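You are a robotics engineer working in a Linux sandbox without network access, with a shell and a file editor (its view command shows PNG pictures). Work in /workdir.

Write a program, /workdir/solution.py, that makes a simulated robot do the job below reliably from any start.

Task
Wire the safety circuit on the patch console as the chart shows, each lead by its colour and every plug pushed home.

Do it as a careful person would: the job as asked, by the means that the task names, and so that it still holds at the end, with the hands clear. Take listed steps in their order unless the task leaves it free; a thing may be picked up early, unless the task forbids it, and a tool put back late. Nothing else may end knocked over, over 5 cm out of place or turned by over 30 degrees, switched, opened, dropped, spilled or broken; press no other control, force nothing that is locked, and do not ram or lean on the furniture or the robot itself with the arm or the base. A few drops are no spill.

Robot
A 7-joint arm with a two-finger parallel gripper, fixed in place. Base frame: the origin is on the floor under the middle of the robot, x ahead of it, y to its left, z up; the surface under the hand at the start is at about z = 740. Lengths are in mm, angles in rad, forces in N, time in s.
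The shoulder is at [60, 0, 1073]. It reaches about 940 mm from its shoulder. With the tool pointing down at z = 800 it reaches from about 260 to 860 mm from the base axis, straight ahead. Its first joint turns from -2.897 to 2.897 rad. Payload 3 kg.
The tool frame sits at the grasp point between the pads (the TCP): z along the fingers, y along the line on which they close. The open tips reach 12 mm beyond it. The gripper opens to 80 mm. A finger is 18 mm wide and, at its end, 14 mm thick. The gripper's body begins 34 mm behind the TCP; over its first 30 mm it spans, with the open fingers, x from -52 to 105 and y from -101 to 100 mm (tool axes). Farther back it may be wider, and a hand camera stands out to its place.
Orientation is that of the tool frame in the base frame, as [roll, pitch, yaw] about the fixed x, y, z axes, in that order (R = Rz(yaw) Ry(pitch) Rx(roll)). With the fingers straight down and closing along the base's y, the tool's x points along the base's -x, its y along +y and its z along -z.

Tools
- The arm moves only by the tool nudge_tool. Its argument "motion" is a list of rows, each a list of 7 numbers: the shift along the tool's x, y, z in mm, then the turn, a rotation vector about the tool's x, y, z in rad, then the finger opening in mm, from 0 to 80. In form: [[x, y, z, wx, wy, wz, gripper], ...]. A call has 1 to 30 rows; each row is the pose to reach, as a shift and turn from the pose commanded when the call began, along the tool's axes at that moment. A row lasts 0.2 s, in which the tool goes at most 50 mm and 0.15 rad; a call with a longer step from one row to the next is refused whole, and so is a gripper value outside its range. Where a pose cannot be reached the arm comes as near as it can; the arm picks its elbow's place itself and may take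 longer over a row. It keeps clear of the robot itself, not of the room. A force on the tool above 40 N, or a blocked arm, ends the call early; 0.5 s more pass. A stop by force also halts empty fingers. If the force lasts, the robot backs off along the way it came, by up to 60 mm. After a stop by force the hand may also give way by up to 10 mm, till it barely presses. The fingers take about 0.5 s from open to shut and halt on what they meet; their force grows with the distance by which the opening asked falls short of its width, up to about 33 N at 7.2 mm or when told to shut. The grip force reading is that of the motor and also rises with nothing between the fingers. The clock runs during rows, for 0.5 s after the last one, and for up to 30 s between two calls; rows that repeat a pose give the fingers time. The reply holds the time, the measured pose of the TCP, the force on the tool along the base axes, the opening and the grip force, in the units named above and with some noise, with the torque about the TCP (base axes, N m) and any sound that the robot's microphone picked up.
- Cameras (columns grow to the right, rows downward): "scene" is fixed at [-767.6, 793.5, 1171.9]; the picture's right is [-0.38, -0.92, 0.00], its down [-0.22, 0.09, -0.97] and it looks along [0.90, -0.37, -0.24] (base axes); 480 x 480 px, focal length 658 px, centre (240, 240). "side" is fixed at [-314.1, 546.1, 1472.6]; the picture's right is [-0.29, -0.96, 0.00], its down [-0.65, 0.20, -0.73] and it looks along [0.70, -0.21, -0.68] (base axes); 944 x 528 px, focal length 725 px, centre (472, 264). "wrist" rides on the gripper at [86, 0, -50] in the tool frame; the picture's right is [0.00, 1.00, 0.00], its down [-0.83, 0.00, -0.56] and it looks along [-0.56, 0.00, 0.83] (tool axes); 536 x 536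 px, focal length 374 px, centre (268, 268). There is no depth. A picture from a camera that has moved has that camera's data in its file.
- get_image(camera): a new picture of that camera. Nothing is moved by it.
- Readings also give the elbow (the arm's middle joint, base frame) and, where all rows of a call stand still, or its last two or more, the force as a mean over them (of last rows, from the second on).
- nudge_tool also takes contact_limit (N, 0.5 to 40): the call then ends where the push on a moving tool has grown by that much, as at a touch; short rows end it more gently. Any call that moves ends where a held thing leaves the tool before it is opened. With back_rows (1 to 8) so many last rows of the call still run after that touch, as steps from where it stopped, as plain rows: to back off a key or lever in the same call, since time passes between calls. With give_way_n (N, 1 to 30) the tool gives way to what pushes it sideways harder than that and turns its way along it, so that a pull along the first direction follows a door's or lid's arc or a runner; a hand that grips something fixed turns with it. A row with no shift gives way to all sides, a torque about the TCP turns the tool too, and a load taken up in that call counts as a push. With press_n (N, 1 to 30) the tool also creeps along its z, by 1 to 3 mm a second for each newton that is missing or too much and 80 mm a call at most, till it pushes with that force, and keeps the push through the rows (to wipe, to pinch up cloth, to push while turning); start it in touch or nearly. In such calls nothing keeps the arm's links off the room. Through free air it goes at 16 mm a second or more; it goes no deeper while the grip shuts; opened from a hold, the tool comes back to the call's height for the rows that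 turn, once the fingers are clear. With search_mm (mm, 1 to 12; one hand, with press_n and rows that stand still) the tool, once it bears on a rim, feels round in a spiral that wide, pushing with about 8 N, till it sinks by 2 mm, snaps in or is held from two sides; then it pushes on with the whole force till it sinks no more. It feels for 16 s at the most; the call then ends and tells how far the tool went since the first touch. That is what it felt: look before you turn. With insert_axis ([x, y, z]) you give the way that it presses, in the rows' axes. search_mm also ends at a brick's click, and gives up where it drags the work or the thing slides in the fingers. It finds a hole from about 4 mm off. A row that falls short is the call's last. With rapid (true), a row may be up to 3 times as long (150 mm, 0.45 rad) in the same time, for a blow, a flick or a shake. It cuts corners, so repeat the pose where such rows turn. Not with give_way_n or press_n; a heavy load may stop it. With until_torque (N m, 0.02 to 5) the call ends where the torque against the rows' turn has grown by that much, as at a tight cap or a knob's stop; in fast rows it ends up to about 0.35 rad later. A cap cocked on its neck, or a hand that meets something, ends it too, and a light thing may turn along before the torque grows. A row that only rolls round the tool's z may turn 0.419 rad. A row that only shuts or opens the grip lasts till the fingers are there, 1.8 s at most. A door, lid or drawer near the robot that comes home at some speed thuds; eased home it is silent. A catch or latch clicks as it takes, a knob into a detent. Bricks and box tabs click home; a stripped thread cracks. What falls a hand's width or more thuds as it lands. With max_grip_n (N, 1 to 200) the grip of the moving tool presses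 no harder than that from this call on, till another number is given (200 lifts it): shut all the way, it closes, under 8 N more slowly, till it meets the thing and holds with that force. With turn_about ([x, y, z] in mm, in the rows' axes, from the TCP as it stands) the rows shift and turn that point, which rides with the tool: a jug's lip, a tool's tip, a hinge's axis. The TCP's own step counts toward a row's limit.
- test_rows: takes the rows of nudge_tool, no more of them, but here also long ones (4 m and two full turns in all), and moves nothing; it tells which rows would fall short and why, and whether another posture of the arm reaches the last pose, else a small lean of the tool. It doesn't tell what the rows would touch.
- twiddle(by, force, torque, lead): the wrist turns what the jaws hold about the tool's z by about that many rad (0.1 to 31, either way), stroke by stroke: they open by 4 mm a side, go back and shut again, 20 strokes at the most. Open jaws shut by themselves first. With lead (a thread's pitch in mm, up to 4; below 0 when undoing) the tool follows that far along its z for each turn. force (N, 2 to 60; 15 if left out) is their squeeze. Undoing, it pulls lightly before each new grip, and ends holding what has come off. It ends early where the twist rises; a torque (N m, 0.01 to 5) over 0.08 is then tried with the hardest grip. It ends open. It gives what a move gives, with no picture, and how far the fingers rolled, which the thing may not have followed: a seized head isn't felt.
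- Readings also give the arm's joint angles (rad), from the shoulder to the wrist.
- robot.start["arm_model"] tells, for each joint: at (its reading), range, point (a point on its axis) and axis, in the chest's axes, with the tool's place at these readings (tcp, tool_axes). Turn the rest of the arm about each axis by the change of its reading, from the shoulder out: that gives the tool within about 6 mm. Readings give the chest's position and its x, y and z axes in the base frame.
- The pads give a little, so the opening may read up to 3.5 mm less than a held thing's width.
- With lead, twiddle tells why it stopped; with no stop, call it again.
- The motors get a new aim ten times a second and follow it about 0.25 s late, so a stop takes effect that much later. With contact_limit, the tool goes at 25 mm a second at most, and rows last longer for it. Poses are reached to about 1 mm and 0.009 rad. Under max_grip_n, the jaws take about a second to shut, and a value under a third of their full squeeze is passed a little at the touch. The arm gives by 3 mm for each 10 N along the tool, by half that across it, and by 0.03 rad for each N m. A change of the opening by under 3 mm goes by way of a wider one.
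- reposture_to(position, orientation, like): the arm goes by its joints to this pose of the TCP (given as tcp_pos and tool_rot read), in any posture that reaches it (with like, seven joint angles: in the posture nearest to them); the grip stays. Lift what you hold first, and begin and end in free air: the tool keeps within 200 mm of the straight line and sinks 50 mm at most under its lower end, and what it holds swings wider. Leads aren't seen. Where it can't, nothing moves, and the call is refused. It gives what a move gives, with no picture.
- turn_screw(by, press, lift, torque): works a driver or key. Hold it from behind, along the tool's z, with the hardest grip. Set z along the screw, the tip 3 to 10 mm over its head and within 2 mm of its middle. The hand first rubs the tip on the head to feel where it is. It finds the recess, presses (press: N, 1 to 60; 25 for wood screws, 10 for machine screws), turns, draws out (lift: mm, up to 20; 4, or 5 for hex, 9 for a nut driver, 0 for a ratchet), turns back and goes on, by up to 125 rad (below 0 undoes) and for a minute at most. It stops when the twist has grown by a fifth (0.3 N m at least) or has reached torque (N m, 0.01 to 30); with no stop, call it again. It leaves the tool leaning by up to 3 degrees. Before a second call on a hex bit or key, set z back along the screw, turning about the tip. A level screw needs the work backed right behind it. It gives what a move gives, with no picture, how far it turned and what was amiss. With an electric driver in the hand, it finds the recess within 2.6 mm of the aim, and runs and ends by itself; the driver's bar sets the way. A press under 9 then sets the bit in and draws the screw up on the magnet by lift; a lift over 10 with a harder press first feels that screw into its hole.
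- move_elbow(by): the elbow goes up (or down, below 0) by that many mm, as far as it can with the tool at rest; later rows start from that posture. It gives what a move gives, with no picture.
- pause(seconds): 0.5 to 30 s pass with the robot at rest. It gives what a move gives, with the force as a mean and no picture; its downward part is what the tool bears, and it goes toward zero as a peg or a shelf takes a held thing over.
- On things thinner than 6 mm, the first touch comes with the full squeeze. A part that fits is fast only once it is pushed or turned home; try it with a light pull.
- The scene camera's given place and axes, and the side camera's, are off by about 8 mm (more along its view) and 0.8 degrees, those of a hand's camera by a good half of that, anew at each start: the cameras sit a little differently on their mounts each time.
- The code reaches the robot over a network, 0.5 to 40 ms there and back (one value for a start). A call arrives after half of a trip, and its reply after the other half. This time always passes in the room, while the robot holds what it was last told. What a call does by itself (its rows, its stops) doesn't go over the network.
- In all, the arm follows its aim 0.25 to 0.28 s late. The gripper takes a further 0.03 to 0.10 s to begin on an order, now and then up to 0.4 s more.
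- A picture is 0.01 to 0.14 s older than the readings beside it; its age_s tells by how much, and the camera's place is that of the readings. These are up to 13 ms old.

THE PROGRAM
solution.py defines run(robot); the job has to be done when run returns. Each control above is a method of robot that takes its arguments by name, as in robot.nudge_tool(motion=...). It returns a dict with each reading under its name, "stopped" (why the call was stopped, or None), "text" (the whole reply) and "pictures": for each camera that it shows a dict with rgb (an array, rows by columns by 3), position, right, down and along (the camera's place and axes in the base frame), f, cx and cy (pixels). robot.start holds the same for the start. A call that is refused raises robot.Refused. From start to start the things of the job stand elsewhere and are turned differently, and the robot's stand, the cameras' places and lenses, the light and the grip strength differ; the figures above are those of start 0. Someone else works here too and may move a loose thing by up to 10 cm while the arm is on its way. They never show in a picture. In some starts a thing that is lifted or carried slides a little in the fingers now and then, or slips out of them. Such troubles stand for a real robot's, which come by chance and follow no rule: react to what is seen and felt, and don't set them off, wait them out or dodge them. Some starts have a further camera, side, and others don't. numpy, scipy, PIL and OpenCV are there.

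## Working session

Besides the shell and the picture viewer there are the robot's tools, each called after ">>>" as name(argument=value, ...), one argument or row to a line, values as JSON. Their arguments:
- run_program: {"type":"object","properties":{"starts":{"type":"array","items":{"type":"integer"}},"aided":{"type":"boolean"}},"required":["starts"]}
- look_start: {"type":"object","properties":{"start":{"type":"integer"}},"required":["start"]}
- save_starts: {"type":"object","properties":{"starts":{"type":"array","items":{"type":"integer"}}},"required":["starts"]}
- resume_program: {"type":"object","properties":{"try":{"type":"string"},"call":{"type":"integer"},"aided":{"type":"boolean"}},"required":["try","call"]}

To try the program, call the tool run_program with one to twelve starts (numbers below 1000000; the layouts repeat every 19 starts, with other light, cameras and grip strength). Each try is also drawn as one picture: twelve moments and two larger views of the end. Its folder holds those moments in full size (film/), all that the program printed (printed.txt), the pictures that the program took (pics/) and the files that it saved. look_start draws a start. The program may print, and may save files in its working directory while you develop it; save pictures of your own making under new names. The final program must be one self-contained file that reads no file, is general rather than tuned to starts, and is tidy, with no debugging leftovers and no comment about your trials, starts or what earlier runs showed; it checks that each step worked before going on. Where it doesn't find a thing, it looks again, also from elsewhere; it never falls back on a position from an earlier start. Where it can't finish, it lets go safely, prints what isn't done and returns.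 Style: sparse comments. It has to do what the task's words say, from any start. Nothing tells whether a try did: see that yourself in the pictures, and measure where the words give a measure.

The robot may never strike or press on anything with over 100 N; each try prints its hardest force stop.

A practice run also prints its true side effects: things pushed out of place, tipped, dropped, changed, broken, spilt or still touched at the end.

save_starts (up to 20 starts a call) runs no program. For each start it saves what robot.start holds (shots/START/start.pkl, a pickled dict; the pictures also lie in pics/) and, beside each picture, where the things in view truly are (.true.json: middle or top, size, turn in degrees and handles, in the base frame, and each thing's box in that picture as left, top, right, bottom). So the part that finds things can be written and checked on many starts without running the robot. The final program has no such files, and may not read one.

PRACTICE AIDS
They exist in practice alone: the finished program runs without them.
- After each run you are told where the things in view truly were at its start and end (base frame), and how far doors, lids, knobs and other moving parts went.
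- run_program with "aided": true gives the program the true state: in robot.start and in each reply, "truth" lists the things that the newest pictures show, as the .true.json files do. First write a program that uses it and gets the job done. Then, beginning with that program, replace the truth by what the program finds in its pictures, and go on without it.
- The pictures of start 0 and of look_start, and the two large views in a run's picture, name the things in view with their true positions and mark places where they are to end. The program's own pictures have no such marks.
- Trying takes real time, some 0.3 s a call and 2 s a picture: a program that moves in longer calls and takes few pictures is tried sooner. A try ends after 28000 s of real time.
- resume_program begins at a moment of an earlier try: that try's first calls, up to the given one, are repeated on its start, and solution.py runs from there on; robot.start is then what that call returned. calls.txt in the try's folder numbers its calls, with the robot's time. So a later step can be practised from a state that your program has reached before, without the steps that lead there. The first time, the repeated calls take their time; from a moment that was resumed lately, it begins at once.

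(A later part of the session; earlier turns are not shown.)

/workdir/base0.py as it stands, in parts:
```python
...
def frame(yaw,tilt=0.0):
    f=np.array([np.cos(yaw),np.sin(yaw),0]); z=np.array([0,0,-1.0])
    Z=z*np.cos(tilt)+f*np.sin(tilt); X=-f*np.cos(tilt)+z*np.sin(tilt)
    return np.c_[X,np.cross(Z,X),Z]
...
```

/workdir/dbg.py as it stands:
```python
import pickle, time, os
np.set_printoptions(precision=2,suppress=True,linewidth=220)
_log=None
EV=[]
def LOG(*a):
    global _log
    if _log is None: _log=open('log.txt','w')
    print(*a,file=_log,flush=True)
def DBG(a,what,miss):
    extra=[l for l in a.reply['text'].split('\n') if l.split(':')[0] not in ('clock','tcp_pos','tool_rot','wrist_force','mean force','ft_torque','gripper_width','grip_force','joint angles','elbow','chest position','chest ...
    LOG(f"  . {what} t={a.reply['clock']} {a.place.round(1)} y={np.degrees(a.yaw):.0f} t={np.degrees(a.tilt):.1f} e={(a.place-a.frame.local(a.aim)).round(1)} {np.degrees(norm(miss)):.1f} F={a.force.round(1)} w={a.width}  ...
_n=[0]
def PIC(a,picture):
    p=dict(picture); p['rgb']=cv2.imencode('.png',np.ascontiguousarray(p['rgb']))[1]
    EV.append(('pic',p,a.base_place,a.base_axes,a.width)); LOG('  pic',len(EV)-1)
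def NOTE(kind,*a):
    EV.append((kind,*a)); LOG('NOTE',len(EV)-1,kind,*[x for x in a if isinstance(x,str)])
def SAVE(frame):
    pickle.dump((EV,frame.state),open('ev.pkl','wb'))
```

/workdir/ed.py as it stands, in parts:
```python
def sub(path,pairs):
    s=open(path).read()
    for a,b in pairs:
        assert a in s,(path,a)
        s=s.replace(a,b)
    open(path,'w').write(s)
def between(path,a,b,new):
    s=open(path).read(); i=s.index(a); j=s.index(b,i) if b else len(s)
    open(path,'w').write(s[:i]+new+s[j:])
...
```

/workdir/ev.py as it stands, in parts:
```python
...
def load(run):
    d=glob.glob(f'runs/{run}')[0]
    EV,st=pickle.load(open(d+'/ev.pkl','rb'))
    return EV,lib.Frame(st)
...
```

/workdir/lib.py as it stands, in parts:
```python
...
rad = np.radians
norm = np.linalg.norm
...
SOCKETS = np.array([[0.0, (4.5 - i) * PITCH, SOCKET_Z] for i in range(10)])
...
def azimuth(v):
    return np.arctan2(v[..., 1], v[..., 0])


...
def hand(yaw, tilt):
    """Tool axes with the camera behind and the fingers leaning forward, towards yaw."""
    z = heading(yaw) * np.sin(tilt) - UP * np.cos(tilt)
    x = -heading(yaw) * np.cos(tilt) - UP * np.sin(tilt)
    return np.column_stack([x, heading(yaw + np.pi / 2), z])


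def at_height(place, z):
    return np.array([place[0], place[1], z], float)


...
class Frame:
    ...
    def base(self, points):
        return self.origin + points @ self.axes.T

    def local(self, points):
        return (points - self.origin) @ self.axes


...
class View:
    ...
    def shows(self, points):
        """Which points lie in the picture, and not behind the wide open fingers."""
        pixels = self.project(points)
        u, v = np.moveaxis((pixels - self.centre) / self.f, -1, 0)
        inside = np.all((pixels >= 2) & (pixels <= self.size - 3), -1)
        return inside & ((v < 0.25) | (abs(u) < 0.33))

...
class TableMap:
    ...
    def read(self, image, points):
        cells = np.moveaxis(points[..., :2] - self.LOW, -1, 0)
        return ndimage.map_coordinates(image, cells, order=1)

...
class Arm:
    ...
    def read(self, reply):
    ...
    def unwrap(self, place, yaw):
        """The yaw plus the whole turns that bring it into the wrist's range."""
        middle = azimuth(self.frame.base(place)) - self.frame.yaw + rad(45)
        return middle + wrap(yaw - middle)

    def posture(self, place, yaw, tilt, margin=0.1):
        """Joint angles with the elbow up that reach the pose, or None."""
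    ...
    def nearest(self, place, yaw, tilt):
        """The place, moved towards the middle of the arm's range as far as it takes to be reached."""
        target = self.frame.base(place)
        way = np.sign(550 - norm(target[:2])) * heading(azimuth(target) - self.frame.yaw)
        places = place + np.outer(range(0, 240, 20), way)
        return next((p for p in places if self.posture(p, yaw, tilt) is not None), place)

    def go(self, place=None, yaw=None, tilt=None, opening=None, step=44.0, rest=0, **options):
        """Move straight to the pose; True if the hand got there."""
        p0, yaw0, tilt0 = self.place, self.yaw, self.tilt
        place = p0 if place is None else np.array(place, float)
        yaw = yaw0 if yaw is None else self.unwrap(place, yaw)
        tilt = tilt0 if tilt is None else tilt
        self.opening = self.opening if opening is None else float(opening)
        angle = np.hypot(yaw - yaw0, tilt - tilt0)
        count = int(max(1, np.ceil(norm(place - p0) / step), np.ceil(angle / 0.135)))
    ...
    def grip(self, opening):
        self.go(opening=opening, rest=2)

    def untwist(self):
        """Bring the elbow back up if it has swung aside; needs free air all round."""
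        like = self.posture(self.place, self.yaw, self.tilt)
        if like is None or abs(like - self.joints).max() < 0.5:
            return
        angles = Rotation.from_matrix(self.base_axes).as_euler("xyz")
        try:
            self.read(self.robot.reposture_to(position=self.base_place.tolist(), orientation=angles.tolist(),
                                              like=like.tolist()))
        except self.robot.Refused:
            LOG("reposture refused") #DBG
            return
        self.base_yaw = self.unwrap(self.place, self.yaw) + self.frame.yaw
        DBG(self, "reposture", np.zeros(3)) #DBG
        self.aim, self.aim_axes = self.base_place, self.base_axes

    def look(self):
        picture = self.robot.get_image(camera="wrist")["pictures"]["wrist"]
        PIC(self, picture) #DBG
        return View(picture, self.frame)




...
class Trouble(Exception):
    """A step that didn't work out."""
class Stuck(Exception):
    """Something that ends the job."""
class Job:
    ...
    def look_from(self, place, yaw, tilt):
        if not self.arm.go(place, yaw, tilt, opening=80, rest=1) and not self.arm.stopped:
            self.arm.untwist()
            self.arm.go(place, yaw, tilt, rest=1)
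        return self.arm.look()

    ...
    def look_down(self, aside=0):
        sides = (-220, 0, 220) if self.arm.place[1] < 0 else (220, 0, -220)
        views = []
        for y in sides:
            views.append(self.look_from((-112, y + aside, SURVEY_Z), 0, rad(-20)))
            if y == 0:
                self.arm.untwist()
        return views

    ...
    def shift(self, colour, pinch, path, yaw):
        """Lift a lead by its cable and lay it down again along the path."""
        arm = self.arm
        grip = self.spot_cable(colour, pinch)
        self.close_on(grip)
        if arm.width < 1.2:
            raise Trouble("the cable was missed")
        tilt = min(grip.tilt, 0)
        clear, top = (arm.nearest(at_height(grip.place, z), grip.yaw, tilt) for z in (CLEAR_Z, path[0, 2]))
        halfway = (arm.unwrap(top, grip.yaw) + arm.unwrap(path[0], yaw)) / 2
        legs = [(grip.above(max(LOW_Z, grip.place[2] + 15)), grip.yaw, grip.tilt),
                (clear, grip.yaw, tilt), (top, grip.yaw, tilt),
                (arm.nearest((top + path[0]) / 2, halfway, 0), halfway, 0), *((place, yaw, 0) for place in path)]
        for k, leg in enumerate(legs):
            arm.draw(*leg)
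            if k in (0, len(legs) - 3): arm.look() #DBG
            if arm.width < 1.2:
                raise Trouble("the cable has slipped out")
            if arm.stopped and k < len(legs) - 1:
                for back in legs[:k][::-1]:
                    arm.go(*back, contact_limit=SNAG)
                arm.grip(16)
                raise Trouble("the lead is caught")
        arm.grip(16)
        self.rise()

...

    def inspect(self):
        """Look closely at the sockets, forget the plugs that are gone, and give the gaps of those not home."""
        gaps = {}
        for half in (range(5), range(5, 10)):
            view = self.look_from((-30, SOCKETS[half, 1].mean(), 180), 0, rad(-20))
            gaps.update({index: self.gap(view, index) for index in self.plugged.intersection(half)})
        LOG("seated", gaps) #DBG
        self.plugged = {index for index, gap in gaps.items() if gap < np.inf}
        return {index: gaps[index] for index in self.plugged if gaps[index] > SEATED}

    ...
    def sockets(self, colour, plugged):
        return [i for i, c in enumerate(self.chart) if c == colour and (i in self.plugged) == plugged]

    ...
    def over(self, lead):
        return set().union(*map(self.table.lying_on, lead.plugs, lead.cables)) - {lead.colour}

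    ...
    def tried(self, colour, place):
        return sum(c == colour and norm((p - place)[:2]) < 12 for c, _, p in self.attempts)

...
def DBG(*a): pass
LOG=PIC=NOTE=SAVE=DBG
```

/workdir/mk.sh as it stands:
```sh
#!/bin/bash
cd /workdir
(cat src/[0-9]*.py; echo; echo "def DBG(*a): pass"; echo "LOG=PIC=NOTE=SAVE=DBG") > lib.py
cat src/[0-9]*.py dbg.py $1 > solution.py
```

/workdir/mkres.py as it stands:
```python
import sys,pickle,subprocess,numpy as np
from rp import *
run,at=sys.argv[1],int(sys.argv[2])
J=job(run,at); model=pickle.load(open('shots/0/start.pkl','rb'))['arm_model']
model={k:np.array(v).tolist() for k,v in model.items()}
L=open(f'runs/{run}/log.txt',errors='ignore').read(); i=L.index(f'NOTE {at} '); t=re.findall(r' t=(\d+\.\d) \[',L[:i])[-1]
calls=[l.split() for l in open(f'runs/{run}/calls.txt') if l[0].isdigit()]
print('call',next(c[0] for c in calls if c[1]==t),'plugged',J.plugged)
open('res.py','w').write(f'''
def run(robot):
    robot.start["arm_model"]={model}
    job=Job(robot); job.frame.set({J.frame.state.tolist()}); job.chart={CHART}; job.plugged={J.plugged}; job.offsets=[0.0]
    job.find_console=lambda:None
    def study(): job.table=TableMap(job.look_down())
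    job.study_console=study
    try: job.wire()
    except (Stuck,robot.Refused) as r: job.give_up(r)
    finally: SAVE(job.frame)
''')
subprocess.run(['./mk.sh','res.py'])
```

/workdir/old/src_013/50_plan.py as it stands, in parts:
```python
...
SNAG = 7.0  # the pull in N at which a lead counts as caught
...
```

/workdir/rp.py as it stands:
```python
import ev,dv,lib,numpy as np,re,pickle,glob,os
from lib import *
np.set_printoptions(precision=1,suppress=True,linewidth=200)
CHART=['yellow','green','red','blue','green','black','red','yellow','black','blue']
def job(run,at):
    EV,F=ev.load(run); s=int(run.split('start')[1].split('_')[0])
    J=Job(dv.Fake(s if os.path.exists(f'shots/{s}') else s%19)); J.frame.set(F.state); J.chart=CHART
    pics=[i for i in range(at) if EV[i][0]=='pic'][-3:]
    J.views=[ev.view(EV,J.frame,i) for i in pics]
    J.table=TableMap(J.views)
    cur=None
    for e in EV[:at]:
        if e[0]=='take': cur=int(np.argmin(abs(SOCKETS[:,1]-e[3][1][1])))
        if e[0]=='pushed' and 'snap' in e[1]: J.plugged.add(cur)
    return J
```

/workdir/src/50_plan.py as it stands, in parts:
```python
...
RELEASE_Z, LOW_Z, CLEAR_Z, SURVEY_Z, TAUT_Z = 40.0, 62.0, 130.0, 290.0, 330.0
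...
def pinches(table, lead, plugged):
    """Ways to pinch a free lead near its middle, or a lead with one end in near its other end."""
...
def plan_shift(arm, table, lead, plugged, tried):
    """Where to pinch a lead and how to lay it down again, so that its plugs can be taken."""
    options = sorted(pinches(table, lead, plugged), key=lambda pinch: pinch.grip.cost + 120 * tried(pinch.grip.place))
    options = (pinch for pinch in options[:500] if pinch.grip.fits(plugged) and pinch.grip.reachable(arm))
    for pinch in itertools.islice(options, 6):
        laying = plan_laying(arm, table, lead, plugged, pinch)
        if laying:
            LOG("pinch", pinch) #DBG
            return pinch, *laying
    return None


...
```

```bash
cd /workdir && cat runs/017_start50/printed.txt; grep -an 'out of reach' runs/017_start50/log.txt runs/013_start33/log.txt runs/012_start15/log.txt runs/013_start22/log.txt | cut -c1-330; for d in runs/017_*; do echo $d $(tail -n 3 $d/printed.txt | head -3 | tr '\n' '|' | cut -c1-200); done
```

```text
blue lead: the plug has slipped out; trying again
green lead: the way down is blocked; trying again
green lead: the plug has slipped out; trying again
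22 steps
runs/017_start50/log.txt:399:  . go t=721.6 [-179.4  141.3  129.2] y=-83 t=-0.0 e=[ 41.2 261.3  -0.8] 82.9 F=[ 0.1 -0.3 -1.2] w=11.2 q=[ 2.85  0.11 -1.53  2.7   0.26  0.45  1.74] ['out of reach, approached as far as the arm can: row 1 (row 1: joint 1 at its end (1 is at the shoulder); short by 23.0 mm and 0.14 rad)']
runs/017_start50/log.txt:610:  . go t=1150.1 [-254.3  -89.    44.7] y=78 t=7.8 e=[-0.9 -3.3 15.3] 0.2 F=[0.4 0.4 0.3] w=15.5 q=[ 2.86 -0.19 -2.33  3.02  0.05 -0.01 -1.68] ['out of reach, approached as far as the arm can: row 2 (row 2: joint 1, 4 at its end (1 is at the shoulder); short by 5.0 mm and 0.0 rad)']
runs/013_start33/log.txt:311:  . go t=594.5 [-115.5 -150.4   78.7] y=-17 t=16.6 e=[-16.5  66.1   0.7] 16.9 F=[0.1 0.5 0.8] w=11.1 q=[-2.48 -0.26  2.86  2.68 -0.86 -0.13  0.78] ['out of reach, approached as far as the arm can: row 9 (row 9: joint 3 at its end (1 is at the shoulder); short by 10.0 mm and 0.035 rad)']
runs/013_start33/log.txt:314:  . go t=596.0 [-113.9 -150.8   77.7] y=-16 t=16.3 e=[-49.9 -10.8  -0.3] 15.9 F=[-0.2  1.1 -0.1] w=11.1 q=[-2.49 -0.27  2.88  2.68 -0.86 -0.12  0.76] ['out of reach, approached as far as the arm can: row 1 (row 1: joint 3 at its end (1 is at the shoulder); short by 16.0 mm and 0.087 rad)']
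runs/013_start33/log.txt:319:  . go t=608.5 [-144.9 -146.1  122.7] y=-16 t=12.1 e=[  -1.    -0.7 -127.3] 12.1 F=[-0.2 -0.5  0.1] w=22.9 q=[-1.65 -0.52  1.95  2.41 -2.04 -0.57  2.06] ['out of reach, approached as far as the arm can: row 2 (row 2: joint 6, 7 at its end (1 is at the shoulder); short by 20.0 mm and 0.035 rad)']
runs/013_start33/log.txt:320:  . go t=609.8 [-145.6 -147.2  123.6] y=-16 t=12.1 e=[ -33.6   72.8 -166.4] 35.6 F=[ 0.1  1.  -0.1] w=80.0 q=[-1.65 -0.52  1.94  2.41 -2.04 -0.58  2.06] ['out of reach, approached as far as the arm can: row 1 (row 1: joint 6, 7 at its end (1 is at the shoulder); short by 37.0 mm and 0.122 rad)']
runs/013_start33/log.txt:322:  . go t=610.5 [-145.  -145.6  123.4] y=-16 t=12.1 e=[ -33.  -145.6 -166.6] 35.6 F=[-0.3  0.1 -0.4] w=80.0 q=[-1.64 -0.52  1.94  2.41 -2.04 -0.58  2.06] ['out of reach, approached as far as the arm can: row 1 (row 1: joint 6, 7 at its end (1 is at the shoulder); short by 36.0 mm and 0.105 rad)']
runs/013_start33/log.txt:457:  . go t=806.6 [-115.2  -92.7   77.6] y=-11 t=15.7 e=[-16.2  28.   -0.4] 10.7 F=[0.5 0.4 1. ] w=11.0 q=[-2.29 -0.24  2.85  2.74 -0.59 -0.13  0.57] ['out of reach, approached as far as the arm can: row 11 (row 11: joint 3 at its end (1 is at the shoulder); short by 10.0 mm and 0.052 rad)']
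runs/013_start33/log.txt:460:  . go t=808.3 [-113.7  -92.7   77.4] y=-10 t=15.3 e=[-49.7 -12.7  -0.6] 10.2 F=[-0.1  0.8 -0.5] w=11.0 q=[-2.31 -0.24  2.88  2.73 -0.59 -0.11  0.57] ['out of reach, approached as far as the arm can: row 1 (row 1: joint 3 at its end (1 is at the shoulder); short by 25.0 mm and 0.087 rad)']
runs/013_start33/log.txt:465:  . go t=820.8 [-144.6  -88.8  118.1] y=-10 t=11.7 e=[  -0.5   -0.8 -131.9] 11.7 F=[ 0.3 -0.  -0.3] w=23.1 q=[-1.47 -0.53  1.92  2.45 -2.   -0.57  2.07] ['out of reach, approached as far as the arm can: row 2 (row 2: joint 6, 7 at its end (1 is at the shoulder); short by 24.0 mm and 0.035 rad)']
runs/013_start33/log.txt:466:  . go t=822.0 [-144.8  -90.8  119.5] y=-10 t=11.7 e=[ -32.8  129.2 -170.5] 33.2 F=[-0.3  1.3  0.8] w=79.8 q=[-1.47 -0.53  1.91  2.45 -2.01 -0.57  2.07] ['out of reach, approached as far as the arm can: row 1 (row 1: joint 6, 7 at its end (1 is at the shoulder); short by 42.0 mm and 0.122 rad)']
runs/013_start33/log.txt:468:  . go t=822.8 [-145.   -90.3  120. ] y=-10 t=11.5 e=[ -33.   -90.3 -170. ] 33.0 F=[-0.6  0.8  1.1] w=79.8 q=[-1.48 -0.53  1.91  2.44 -2.01 -0.58  2.06] ['out of reach, approached as far as the arm can: row 1 (row 1: joint 6, 7 at its end (1 is at the shoulder); short by 38.0 mm and 0.122 rad)']
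runs/012_start15/log.txt:370:  . go t=682.8 [-108.8   -8.7  289.8] y=-0 t=-19.9 e=[ 3.2 -8.7 -0.2] 0.5 F=[-0.1 -0.4  0.3] w=80.1 q=[ 2.86 -0.76 -1.57  1.97 -0.56  1.53  0.75] ['out of reach, approached as far as the arm can: row 6 (row 6: joint 1 at its end (1 is at the shoulder); short by 7.0 mm and 0.0 rad)']
runs/013_start22/log.txt:551:  . go t=919.7 [-237.3 -116.    54.4] y=-15 t=0.1 e=[  0.3   0.2 -17.6] 0.1 F=[ 0.1 -0.1  0.6] w=15.9 q=[-0.77  0.1   0.51  3.   -0.75  0.07  0.75] ["out of reach, approached as far as the arm can: row 1 (row 1: the arm would meet the robot's body; short by 16.0 mm and 0.0 rad)"]
runs/013_start22/log.txt:552:  . go t=920.4 [-237.1 -116.    54.4] y=-15 t=0.1 e=[   0.2    0.  -195.6] 0.1 F=[ 0.4 -0.5 -0.9] w=15.9 q=[-0.77  0.1   0.51  3.   -0.76  0.07  0.75] ["out of reach, approached as far as the arm can: row 1 (row 1: the arm would meet the robot's body; short by 38.0 mm and 0.0 rad)"]
runs/017_start19 yellow lead: the lead is caught; trying again|black lead: the lead is caught; trying again|Not finished: it took too many attempts. Not wired: socket 2 (green), socket 3 (red), socket 4 (blue), socket
runs/017_start20 blue lead: the cable is too near the console; trying again|19 steps|
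runs/017_start26 14 steps|
runs/017_start27 14 steps|
runs/017_start32 red lead: the cable is too near the console; trying again|16 steps|
runs/017_start41 blue lead: the plug is covered; trying again|20 steps|
runs/017_start43 13 steps|
runs/017_start48 16 steps|
runs/017_start50 green lead: the way down is blocked; trying again|green lead: the plug has slipped out; trying again|22 steps|
runs/017_start52 16 steps|
```

```bash
cd /workdir && grep -an 'trouble' runs/017_start50/log.txt; n=$(grep -an 'trouble the way down' runs/017_start50/log.txt | head -1 | cut -d: -f1); sed -n "$((n-12)),$((n+6))p" runs/017_start50/log.txt | cut -c1-260
```

```text
187:NOTE 62 trouble the plug has slipped out
611:NOTE 185 trouble the way down is blocked
643:NOTE 197 trouble the plug has slipped out
order [('green', np.float64(-758.0), {'red'})]
ready green [(0, [-145.0, -289.0], 1.0)]
laying 10 [Plug(colour='green', place=array([-116.02,  312.24,    6.  ]), yaw=np.float64(1.3089969389957472), score=1.0), Plug(colour='green', place=array([-220.57,  153.9 ,    6.  ]), yaw=np.float64(1.3089969389957472), score=1.0)] -14.999999999999996
pinch Pinch(grip=Grip(place=array([-251.89,  -83.76,   14.44]), yaw=np.float64(1.35913817204474), tilt=np.float64(0.13962634015954636), opening=np.float64(16.0), cost=np.float64(76.32709121704102)), length=np.float64(340.0), along=np.float64(1.3591381720447397
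NOTE 181 move green
  . go t=1145.1 [-227.1  -86.6  131.7] y=78 t=5.2 e=[0.4 2.4 1.7] 0.4 F=[0.5 0.2 0.1] w=79.7 q=[ 1.24 -0.31 -0.73  2.98 -0.29  0.42 -1.34] 
  pic 182
  . go t=1147.0 [-218.3  -91.7  129.3] y=78 t=4.7 e=[-0.4  0.6 -0.7] 0.4 F=[-0.4 -0.2  0.1] w=79.7 q=[ 1.26 -0.27 -0.75  2.96 -0.27  0.4  -1.37] 
  pic 183
NOTE 184 spotted [-1.08  0.1   3.5 ] 0.71
  . go t=1149.1 [-254.9  -90.9   63.4] y=78 t=7.9 e=[-0.6 -0.7  1.4] 0.2 F=[ 0.5 -0.1  0.2] w=15.5 q=[ 2.43 -0.1  -1.78  3.03  0.46  0.09 -1.95] 
  . go t=1150.1 [-254.3  -89.    44.7] y=78 t=7.8 e=[-0.9 -3.3 15.3] 0.2 F=[0.4 0.4 0.3] w=15.5 q=[ 2.86 -0.19 -2.33  3.02  0.05 -0.01 -1.68] ['out of reach, approached as far as the arm can: row 2 (row 2: joint 1, 4 at its end (1 is at the shoulder); short by
NOTE 185 trouble the way down is blocked
  . go t=1151.7 [-255.1  -93.6   71.1] y=78 t=7.8 e=[ 0.  -0.9 -0.9] 0.1 F=[ 0.6 -0.2  0. ] w=15.5 q=[ 1.96 -0.08 -1.31  3.03  0.45  0.13 -1.94] 
  . go t=1161.6 [-253.7  -94.   247.5] y=78 t=0.2 e=[ 1.4 -0.4 -2.5] 0.2 F=[-0.1 -0.   0.4] w=15.5 q=[ 0.12 -0.84  0.56  2.94  0.49  1.02 -1.9 ] 
  . go t=1164.6 [-110.8 -221.4  291. ] y=-0 t=-20.1 e=[ 1.2 -1.4  1. ] 0.3 F=[ 0.4  0.4 -0.7] w=79.4 q=[-0.94 -0.07  1.38  2.15 -0.06  1.34 -0.34] 
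  pic 186
  . go t=1166.7 [-114.3    1.3  290.8] y=-0 t=-20.1 e=[-2.3  1.3  0.8] 0.1 F=[ 1.1 -0.6  0. ] w=79.4 q=[-0.51 -0.42  1.3   2.23  0.38  1.42 -0.23] 
  pic 187
```

```bash
cd /workdir && cat ed.py; cat > v26.py <<'EOF'
from rp import *
from lib import *
import glob
pat=re.compile(r'\. (\w+) t=(\S+) \[\s*(\S+)\s+(\S+)\s+(\S+)\s*\] y=(\S+) t=(\S+) .*q=\[([^\]]*)\](.*)')
rows=[]
for d in sorted(glob.glob('runs/01[2-9]_*')):
    try: EV,F=ev.load(d[5:]); L=open(d+'/log.txt',errors='ignore').read().split('\n')
    except Exception as e: continue
    for i,l in enumerate(L):
        if l.startswith('pinch'):
            m=re.search(r'array\(\[\s*(\S+)\s*,\s*(\S+)\s*,\s*(\S+)\s*\]\), yaw=np.float64\((\S+)\), tilt=np.float64\((\S+)\)',l)
            p=np.array([m[1],m[2],m[3]],float); yaw,tilt=float(m[4]),float(m[5])
            r=norm(F.base(p-210*hand(yaw,tilt)[:,2])[:2])
            qs=[];sh=0
            for l2 in L[i+1:]:
                if l2.startswith(('order','pinch')): break
                mm=pat.search(l2)
                if mm: qs.append(np.array(mm[8].split(),float)); sh+='out of reach' in l2
            if qs: qs=np.array(qs); rows.append((r,abs(qs[:,4]).max(),abs(qs[:,2]).max(),sh,d[5:]))
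rows.sort()
print(len(rows))
for r in rows[:60]: print(round(r[0]),r[1],r[2],r[3],r[4],end=' | ')
EOF
python v26.py
```

```text
def sub(path,pairs):
    s=open(path).read()
    for a,b in pairs:
        assert a in s,(path,a)
        s=s.replace(a,b)
    open(path,'w').write(s)
def between(path,a,b,new):
    s=open(path).read(); i=s.index(a); j=s.index(b,i) if b else len(s)
    open(path,'w').write(s[:i]+new+s[j:])
H,V,C,T,A,P,J=['src/'+n for n in('00_head.py','10_view.py','20_console.py','30_table.py','40_arm.py','50_plan.py','60_job.py')]
207
296 2.19 2.13 0 013_start31 | 297 2.26 2.1 0 017_start50 | 312 2.14 1.37 17 017_start19 | 313 1.08 1.43 11 017_start19 | 318 1.17 2.31 0 012_start18 | 328 1.5 0.41 0 017_start50 | 332 1.57 2.41 0 013_start31 | 333 1.67 2.17 0 012_start18 | 335 1.86 0.66 0 017_start41 | 339 1.51 0.36 0 013_start33 | 339 1.32 1.29 0 012_start18 | 341 1.17 2.33 0 017_start50 | 342 0.49 2.33 1 017_start50 | 343 1.61 0.25 0 017_start19 | 344 1.6 0.96 0 013_start31 | 348 0.37 0.38 0 012_start18 | 350 1.78 1.87 0 012_start11 | 352 0.8 0.54 0 017_start19 | 353 1.97 1.39 16 017_start19 | 354 1.03 1.49 0 017_start19 | 355 1.32 0.77 0 017_start19 | 355 1.36 0.74 0 013_start31 | 358 1.27 0.78 0 013_start22 | 359 1.15 0.84 0 013_start22 | 364 1.68 1.01 0 013_start22 | 368 0.46 0.3 0 013_start22 | 369 1.35 0.48 0 012_start18 | 374 1.69 0.8 0 013_start22 | 374 0.3 0.46 0 017_start50 | 377 0.68 1.46 3 017_start19 | 380 1.26 0.37 0 017_start41 | 387 0.28 0.58 0 017_start41 | 396 0.21 0.36 0 013_start31 | 403 0.8 1.12 0 017_start19 | 404 0.81 0.38 0 013_start22 | 404 0.42 0.25 0 012_start9 | 409 0.64 0.34 0 013_start31 | 415 0.72 1.05 0 012_start15 | 417 0.44 0.65 0 017_start50 | 418 1.08 0.41 0 013_start31 | 421 0.89 0.45 0 013_start22 | 421 1.11 0.32 0 012_start4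 | 422 0.76 0.39 0 017_start41 | 423 1.12 0.6 0 013_start33 | 424 0.77 0.69 0 013_start33 | 428 0.98 1.02 0 017_start41 | 428 0.67 0.61 0 017_start52 | 434 0.44 0.28 0 012_start9 | 437 1.08 1.18 2 013_start22 | 438 0.78 1.01 0 017_start19 | 438 0.15 0.33 0 017_start19 | 440 0.81 0.35 0 013_start22 | 444 0.76 0.43 0 017_start52 | 446 0.74 0.61 0 013_start22 | 446 0.78 0.68 0 017_start19 | 446 0.35 0.62 0 017_start19 | 448 1.73 0.72 0 013_start22 | 448 0.7 1.28 0 017_start19 | 448 0.79 0.83 0 017_start50 | 448 0.68 0.9 0 013_start33 | 
```

```bash
cd /workdir && diff -rq src old/src_017; cat > e40.py <<'EOF'
from ed import *
between(A,'    def untwist(self):','    def look(self):','''    def untwist(self, place, yaw, tilt):
        """Go to the pose by the joints, with the elbow up and the wrist straight; needs free air all round."""
        like = self.posture(place, yaw, tilt)
        if like is None:
            return False
        if abs(like - self.joints).max() < 0.5:
            return True
        angles = Rotation.from_matrix(self.frame.axes @ hand(yaw, tilt)).as_euler("xyz")
        try:
            self.read(self.robot.reposture_to(position=self.frame.base(place).tolist(), orientation=angles.tolist(),
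                                              like=like.tolist()))
        except self.robot.Refused:
            LOG("reposture refused") #DBG
            return False
        self.base_yaw = self.unwrap(self.place, self.yaw) + self.frame.yaw
        DBG(self, "reposture", np.zeros(3)) #DBG
        self.aim, self.aim_axes = self.base_place, self.base_axes
        return True

    def unfold(self):
        """Get out of a posture in which joints are at their ends."""
        yaw = azimuth(self.base_place) - self.frame.yaw
        for rise in (0, 60, 120):
            if self.untwist(self.nearest(at_height(self.place, max(self.place[2], 200) + rise), yaw, 0), yaw, 0):
                return

''')
sub(A,[('''    def go(self, place=None''','''    def cramp(self, place, yaw, tilt):
        """How far the wrist is inside the circle round the base in which it tends to flip over."""
        return max(0, 380 - norm(self.frame.base(place - 210 * hand(yaw, tilt)[:, 2])[:2]))

    def go(self, place=None''')])
sub(P,[('''    options = sorted(pinches(table, lead, plugged), key=lambda pinch: pinch.grip.cost + 120 * tried(pinch.grip.place))
''','''    def cost(grip):
        return grip.cost + 120 * tried(grip.place) + arm.cramp(grip.place, grip.yaw, grip.tilt)

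    options = sorted(pinches(table, lead, plugged), key=lambda pinch: cost(pinch.grip))
'''),('''laid its plugs''','''laid its plugs''') if False else ('''so that its plugs can be taken."""
''','''so that its plugs can be taken."""

''')])
sub(J,[('''            self.arm.untwist()
            self.arm.go(place, yaw, tilt, rest=1)
''','''            self.arm.unfold()
            self.arm.go(place, yaw, tilt, rest=1)
'''),
('''            views.append(self.look_from((-112, y + aside, SURVEY_Z), 0, rad(-20)))
            if y == 0:
                self.arm.untwist()
''','''            pose = np.array([-112, y + aside, SURVEY_Z]), 0, rad(-20)
            views.append(self.look_from(*pose))
            if y == 0:
                self.arm.untwist(*pose)
'''),
('''            if arm.stopped and k < len(legs) - 1:
                for back in legs[:k][::-1]:
                    arm.go(*back, contact_limit=SNAG)
                arm.grip(16)
                raise Trouble("the lead is caught")
''','''            if (arm.stopped or norm(arm.place - leg[0]) > 30) and k < len(legs) - 1:
                trouble = Trouble("the lead is caught" if arm.stopped else "the arm fell short")
                for back in legs[:k][::-1]:
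                    arm.go(*back, contact_limit=SNAG)
                arm.grip(16)
                raise trouble
'''),
('''            view = self.look_from((-30, SOCKETS[half, 1].mean(), 180), 0, rad(-20))
''','''            view = self.look_at(SOCKETS[half])
'''),
('''    def inspect(self):
''','''    def look_at(self, sockets):
        for x, z in ((-30, 180), (-35, 200), (-25, 220)):
            place = np.array([x, sockets[:, 1].mean(), z])
            view = self.look_from(place, 0, rad(-20))
            if norm(self.arm.place - place) < 15 and view.shows(sockets).all():
                return view
            self.rise()
        raise Stuck("the sockets couldn't be checked")

    def inspect(self):
''')])
EOF
python e40.py && ./mk.sh && sed -n '/^def plan_shift/,/^def plan_rest/p' src/50_plan.py && cat > v27.py <<'EOF'
from rp import *
import glob
# do the close looks of earlier runs show all five sockets?
n=0
for d in sorted(glob.glob('runs/017_*')):
    EV,F=ev.load(d[5:])
    for i,e in enumerate(EV):
        if e[0]=='pic':
            p=F.local(e[2])
            if abs(p[0]+30)<8 and abs(p[2]-180)<8:
                v=ev.view(EV,F,i); half=range(5) if p[1]>0 else range(5,10)
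                n+=1
                if not v.shows(SOCKETS[half]).all(): print(d,i,v.shows(SOCKETS[half]))
print(n)
EOF
python v27.py
```

```text
def plan_shift(arm, table, lead, plugged, tried):
    """Where to pinch a lead and how to lay it down again, so that its plugs can be taken."""

    def cost(grip):
        return grip.cost + 120 * tried(grip.place) + arm.cramp(grip.place, grip.yaw, grip.tilt)

    options = sorted(pinches(table, lead, plugged), key=lambda pinch: cost(pinch.grip))
    options = (pinch for pinch in options[:500] if pinch.grip.fits(plugged) and pinch.grip.reachable(arm))
    for pinch in itertools.islice(options, 6):
        laying = plan_laying(arm, table, lead, plugged, pinch)
        if laying:
            LOG("pinch", pinch) #DBG
            return pinch, *laying
    return None


def plan_rest(arm, table, colour, plugged, anchor):
18
```

```bash
cd /workdir && python - <<'EOF'
from ed import *
sub(J,[("            if y == 0:\n                self.arm.untwist(*pose)","            if y == 0 and not self.arm.stopped:\n                self.arm.untwist(*pose)")])
EOF
./mk.sh && python mkres.py 017_start19 115
```

```text
call 306 plugged {2, 3, 4, 6, 9}
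```

>>> resume_program(
  try="017_start19",
  call=306,
)

```text
start 19: the program ran to its end; ended at 1010 s after 210 calls; force stops 0; side effects: none; picture: runs/018_start19/film.png
truly, at the start (base frame, mm): red lead middle [548.0, 226.0, 743.0]; red plug middle [423.0, 293.0, 746.0], turned 150.0 degrees; red plug middle [444.0, 330.0, 746.0], turned 150.0 degrees; yellow lead middle [81.0, 339.0, 742.0]; yellow plug middle [198.0, 251.0, 746.0], turned -134.0 degrees; yellow plug middle [218.0, 288.0, 746.0], turned -145.0 degrees; green lead middle [456.0, 168.0, 743.0]; green plug middle [310.0, 170.0, 746.0], turned 166.0 degrees; green plug middle [316.0, 211.0, 746.0], turned 160.0 degrees; black lead middle [232.0, 490.0, 743.0]; black plug middle [338.0, 390.0, 746.0], turned 139.0 degrees; black plug middle [362.0, 424.0, 746.0], turned 132.0 degrees; blue lead middle [145.0, 469.0, 743.0]; blue plug middle [234.0, 354.0, 746.0], turned 123.0 degrees; blue plug middle [263.0, 384.0, 746.0], turned 125.0 degrees; wiring chart middle [575.0, 619.0, 908.0], turned -50.0 degrees
truly, at the end (base frame, mm): red lead middle [287.0, 331.0, 753.0]; red plug middle [314.0, 491.0, 782.0], turned 75.0 degrees; red plug middle [450.0, 355.0, 782.0], turned 114.0 degrees; yellow lead middle [295.0, 366.0, 775.0]; yellow plug middle [484.0, 321.0, 782.0], turned 97.0 degrees; yellow plug middle [246.0, 559.0, 782.0], turned -41.0 degrees; green lead middle [239.0, 385.0, 759.0]; green plug middle [382.0, 423.0, 782.0], turned -45.0 degrees; green plug middle [280.0, 525.0, 782.0], turned 129.0 degrees; black lead middle [371.0, 266.0, 763.0]; black plug middle [416.0, 389.0, 782.0], turned -45.0 degrees; black plug middle [518.0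, 287.0, 782.0], turned 135.0 degrees; blue lead middle [376.0, 278.0, 762.0]; blue plug middle [552.0, 254.0, 782.0], turned 126.0 degrees; blue plug middle [348.0, 457.0, 782.0], turned 46.0 degrees; wiring chart middle [575.0, 619.0, 908.0], turned -50.0 degrees
6 steps
```

```bash
cd /workdir && head -8 runs/018_start19/log.txt | cut -c1-170; ./mk.sh; tail -n 12 solution.py | head -5
```

```text
  . go t=605.1 [-222.7  -37.9   96.1] y=-10 t=4.8 e=[-110.7  182.1 -193.9] 26.7 F=[ 0.4 -0.5 -0.3] w=79.8 q=[ 1.88  0.52 -1.31  2.65 -1.98 -0.57  2.08] ['out of reach, ap
  . reposture t=609.0 [-222.7  -38.4  200.1] y=-5 t=0.2 e=[ -0.   -0.4 104. ] 0.0 F=[-0.1 -0.3  0.1] w=79.8 q=[ 0.4  -0.56  0.5   2.94  0.38  0.73 -0.15] 
  . go t=611.7 [-108.4 -218.7  288.4] y=0 t=-20.0 e=[ 3.6  1.3 -1.6] 0.4 F=[-0.2  0.2  0.6] w=79.8 q=[ 0.09 -0.01  0.36  2.15 -0.11  1.33 -0.3 ] 
  pic 0
  . go t=614.2 [-111.4    1.4  290.4] y=-0 t=-20.2 e=[0.6 1.4 0.4] 0.3 F=[-0.4  0.8  1.2] w=79.8 q=[ 0.3  -0.11  0.57  2.24  0.09  1.35  0.04] 
  pic 1
  . reposture t=615.9 [-112.2   -0.1  290.3] y=-0 t=-19.9 e=[-0.3 -0.6  0.1] 0.0 F=[-0.6  0.   0.7] w=79.8 q=[ 0.79 -0.1   0.09  2.25  0.04  1.34  0.08] 
  . go t=617.9 [-112.3  218.1  289.4] y=-0 t=-19.9 e=[-0.3 -1.9 -0.6] 0.3 F=[ 0.4  0.1 -0.6] w=79.8 q=[0.98 0.09 0.31 2.03 0.14 1.33 0.46] 
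    print(*a,file=_log,flush=True)
def DBG(a,what,miss):
    extra=[l for l in a.reply['text'].split('\n') if l.split(':')[0] not in ('clock','tcp_pos','tool_rot','wrist_force','mean force','ft_torque','gripper_width','grip_force','joint angles','elbow','chest position','chest axes',"joints allow a turn about the tool's z of",'stops so far')]
    LOG(f"  . {what} t={a.reply['clock']} {a.place.round(1)} y={np.degrees(a.yaw):.0f} t={np.degrees(a.tilt):.1f} e={(a.place-a.frame.local(a.aim)).round(1)} {np.degrees(norm(miss)):.1f} F={a.force.round(1)} w={a.width} q={a.joints} {extra if extra else ''}")
_n=[0]
```

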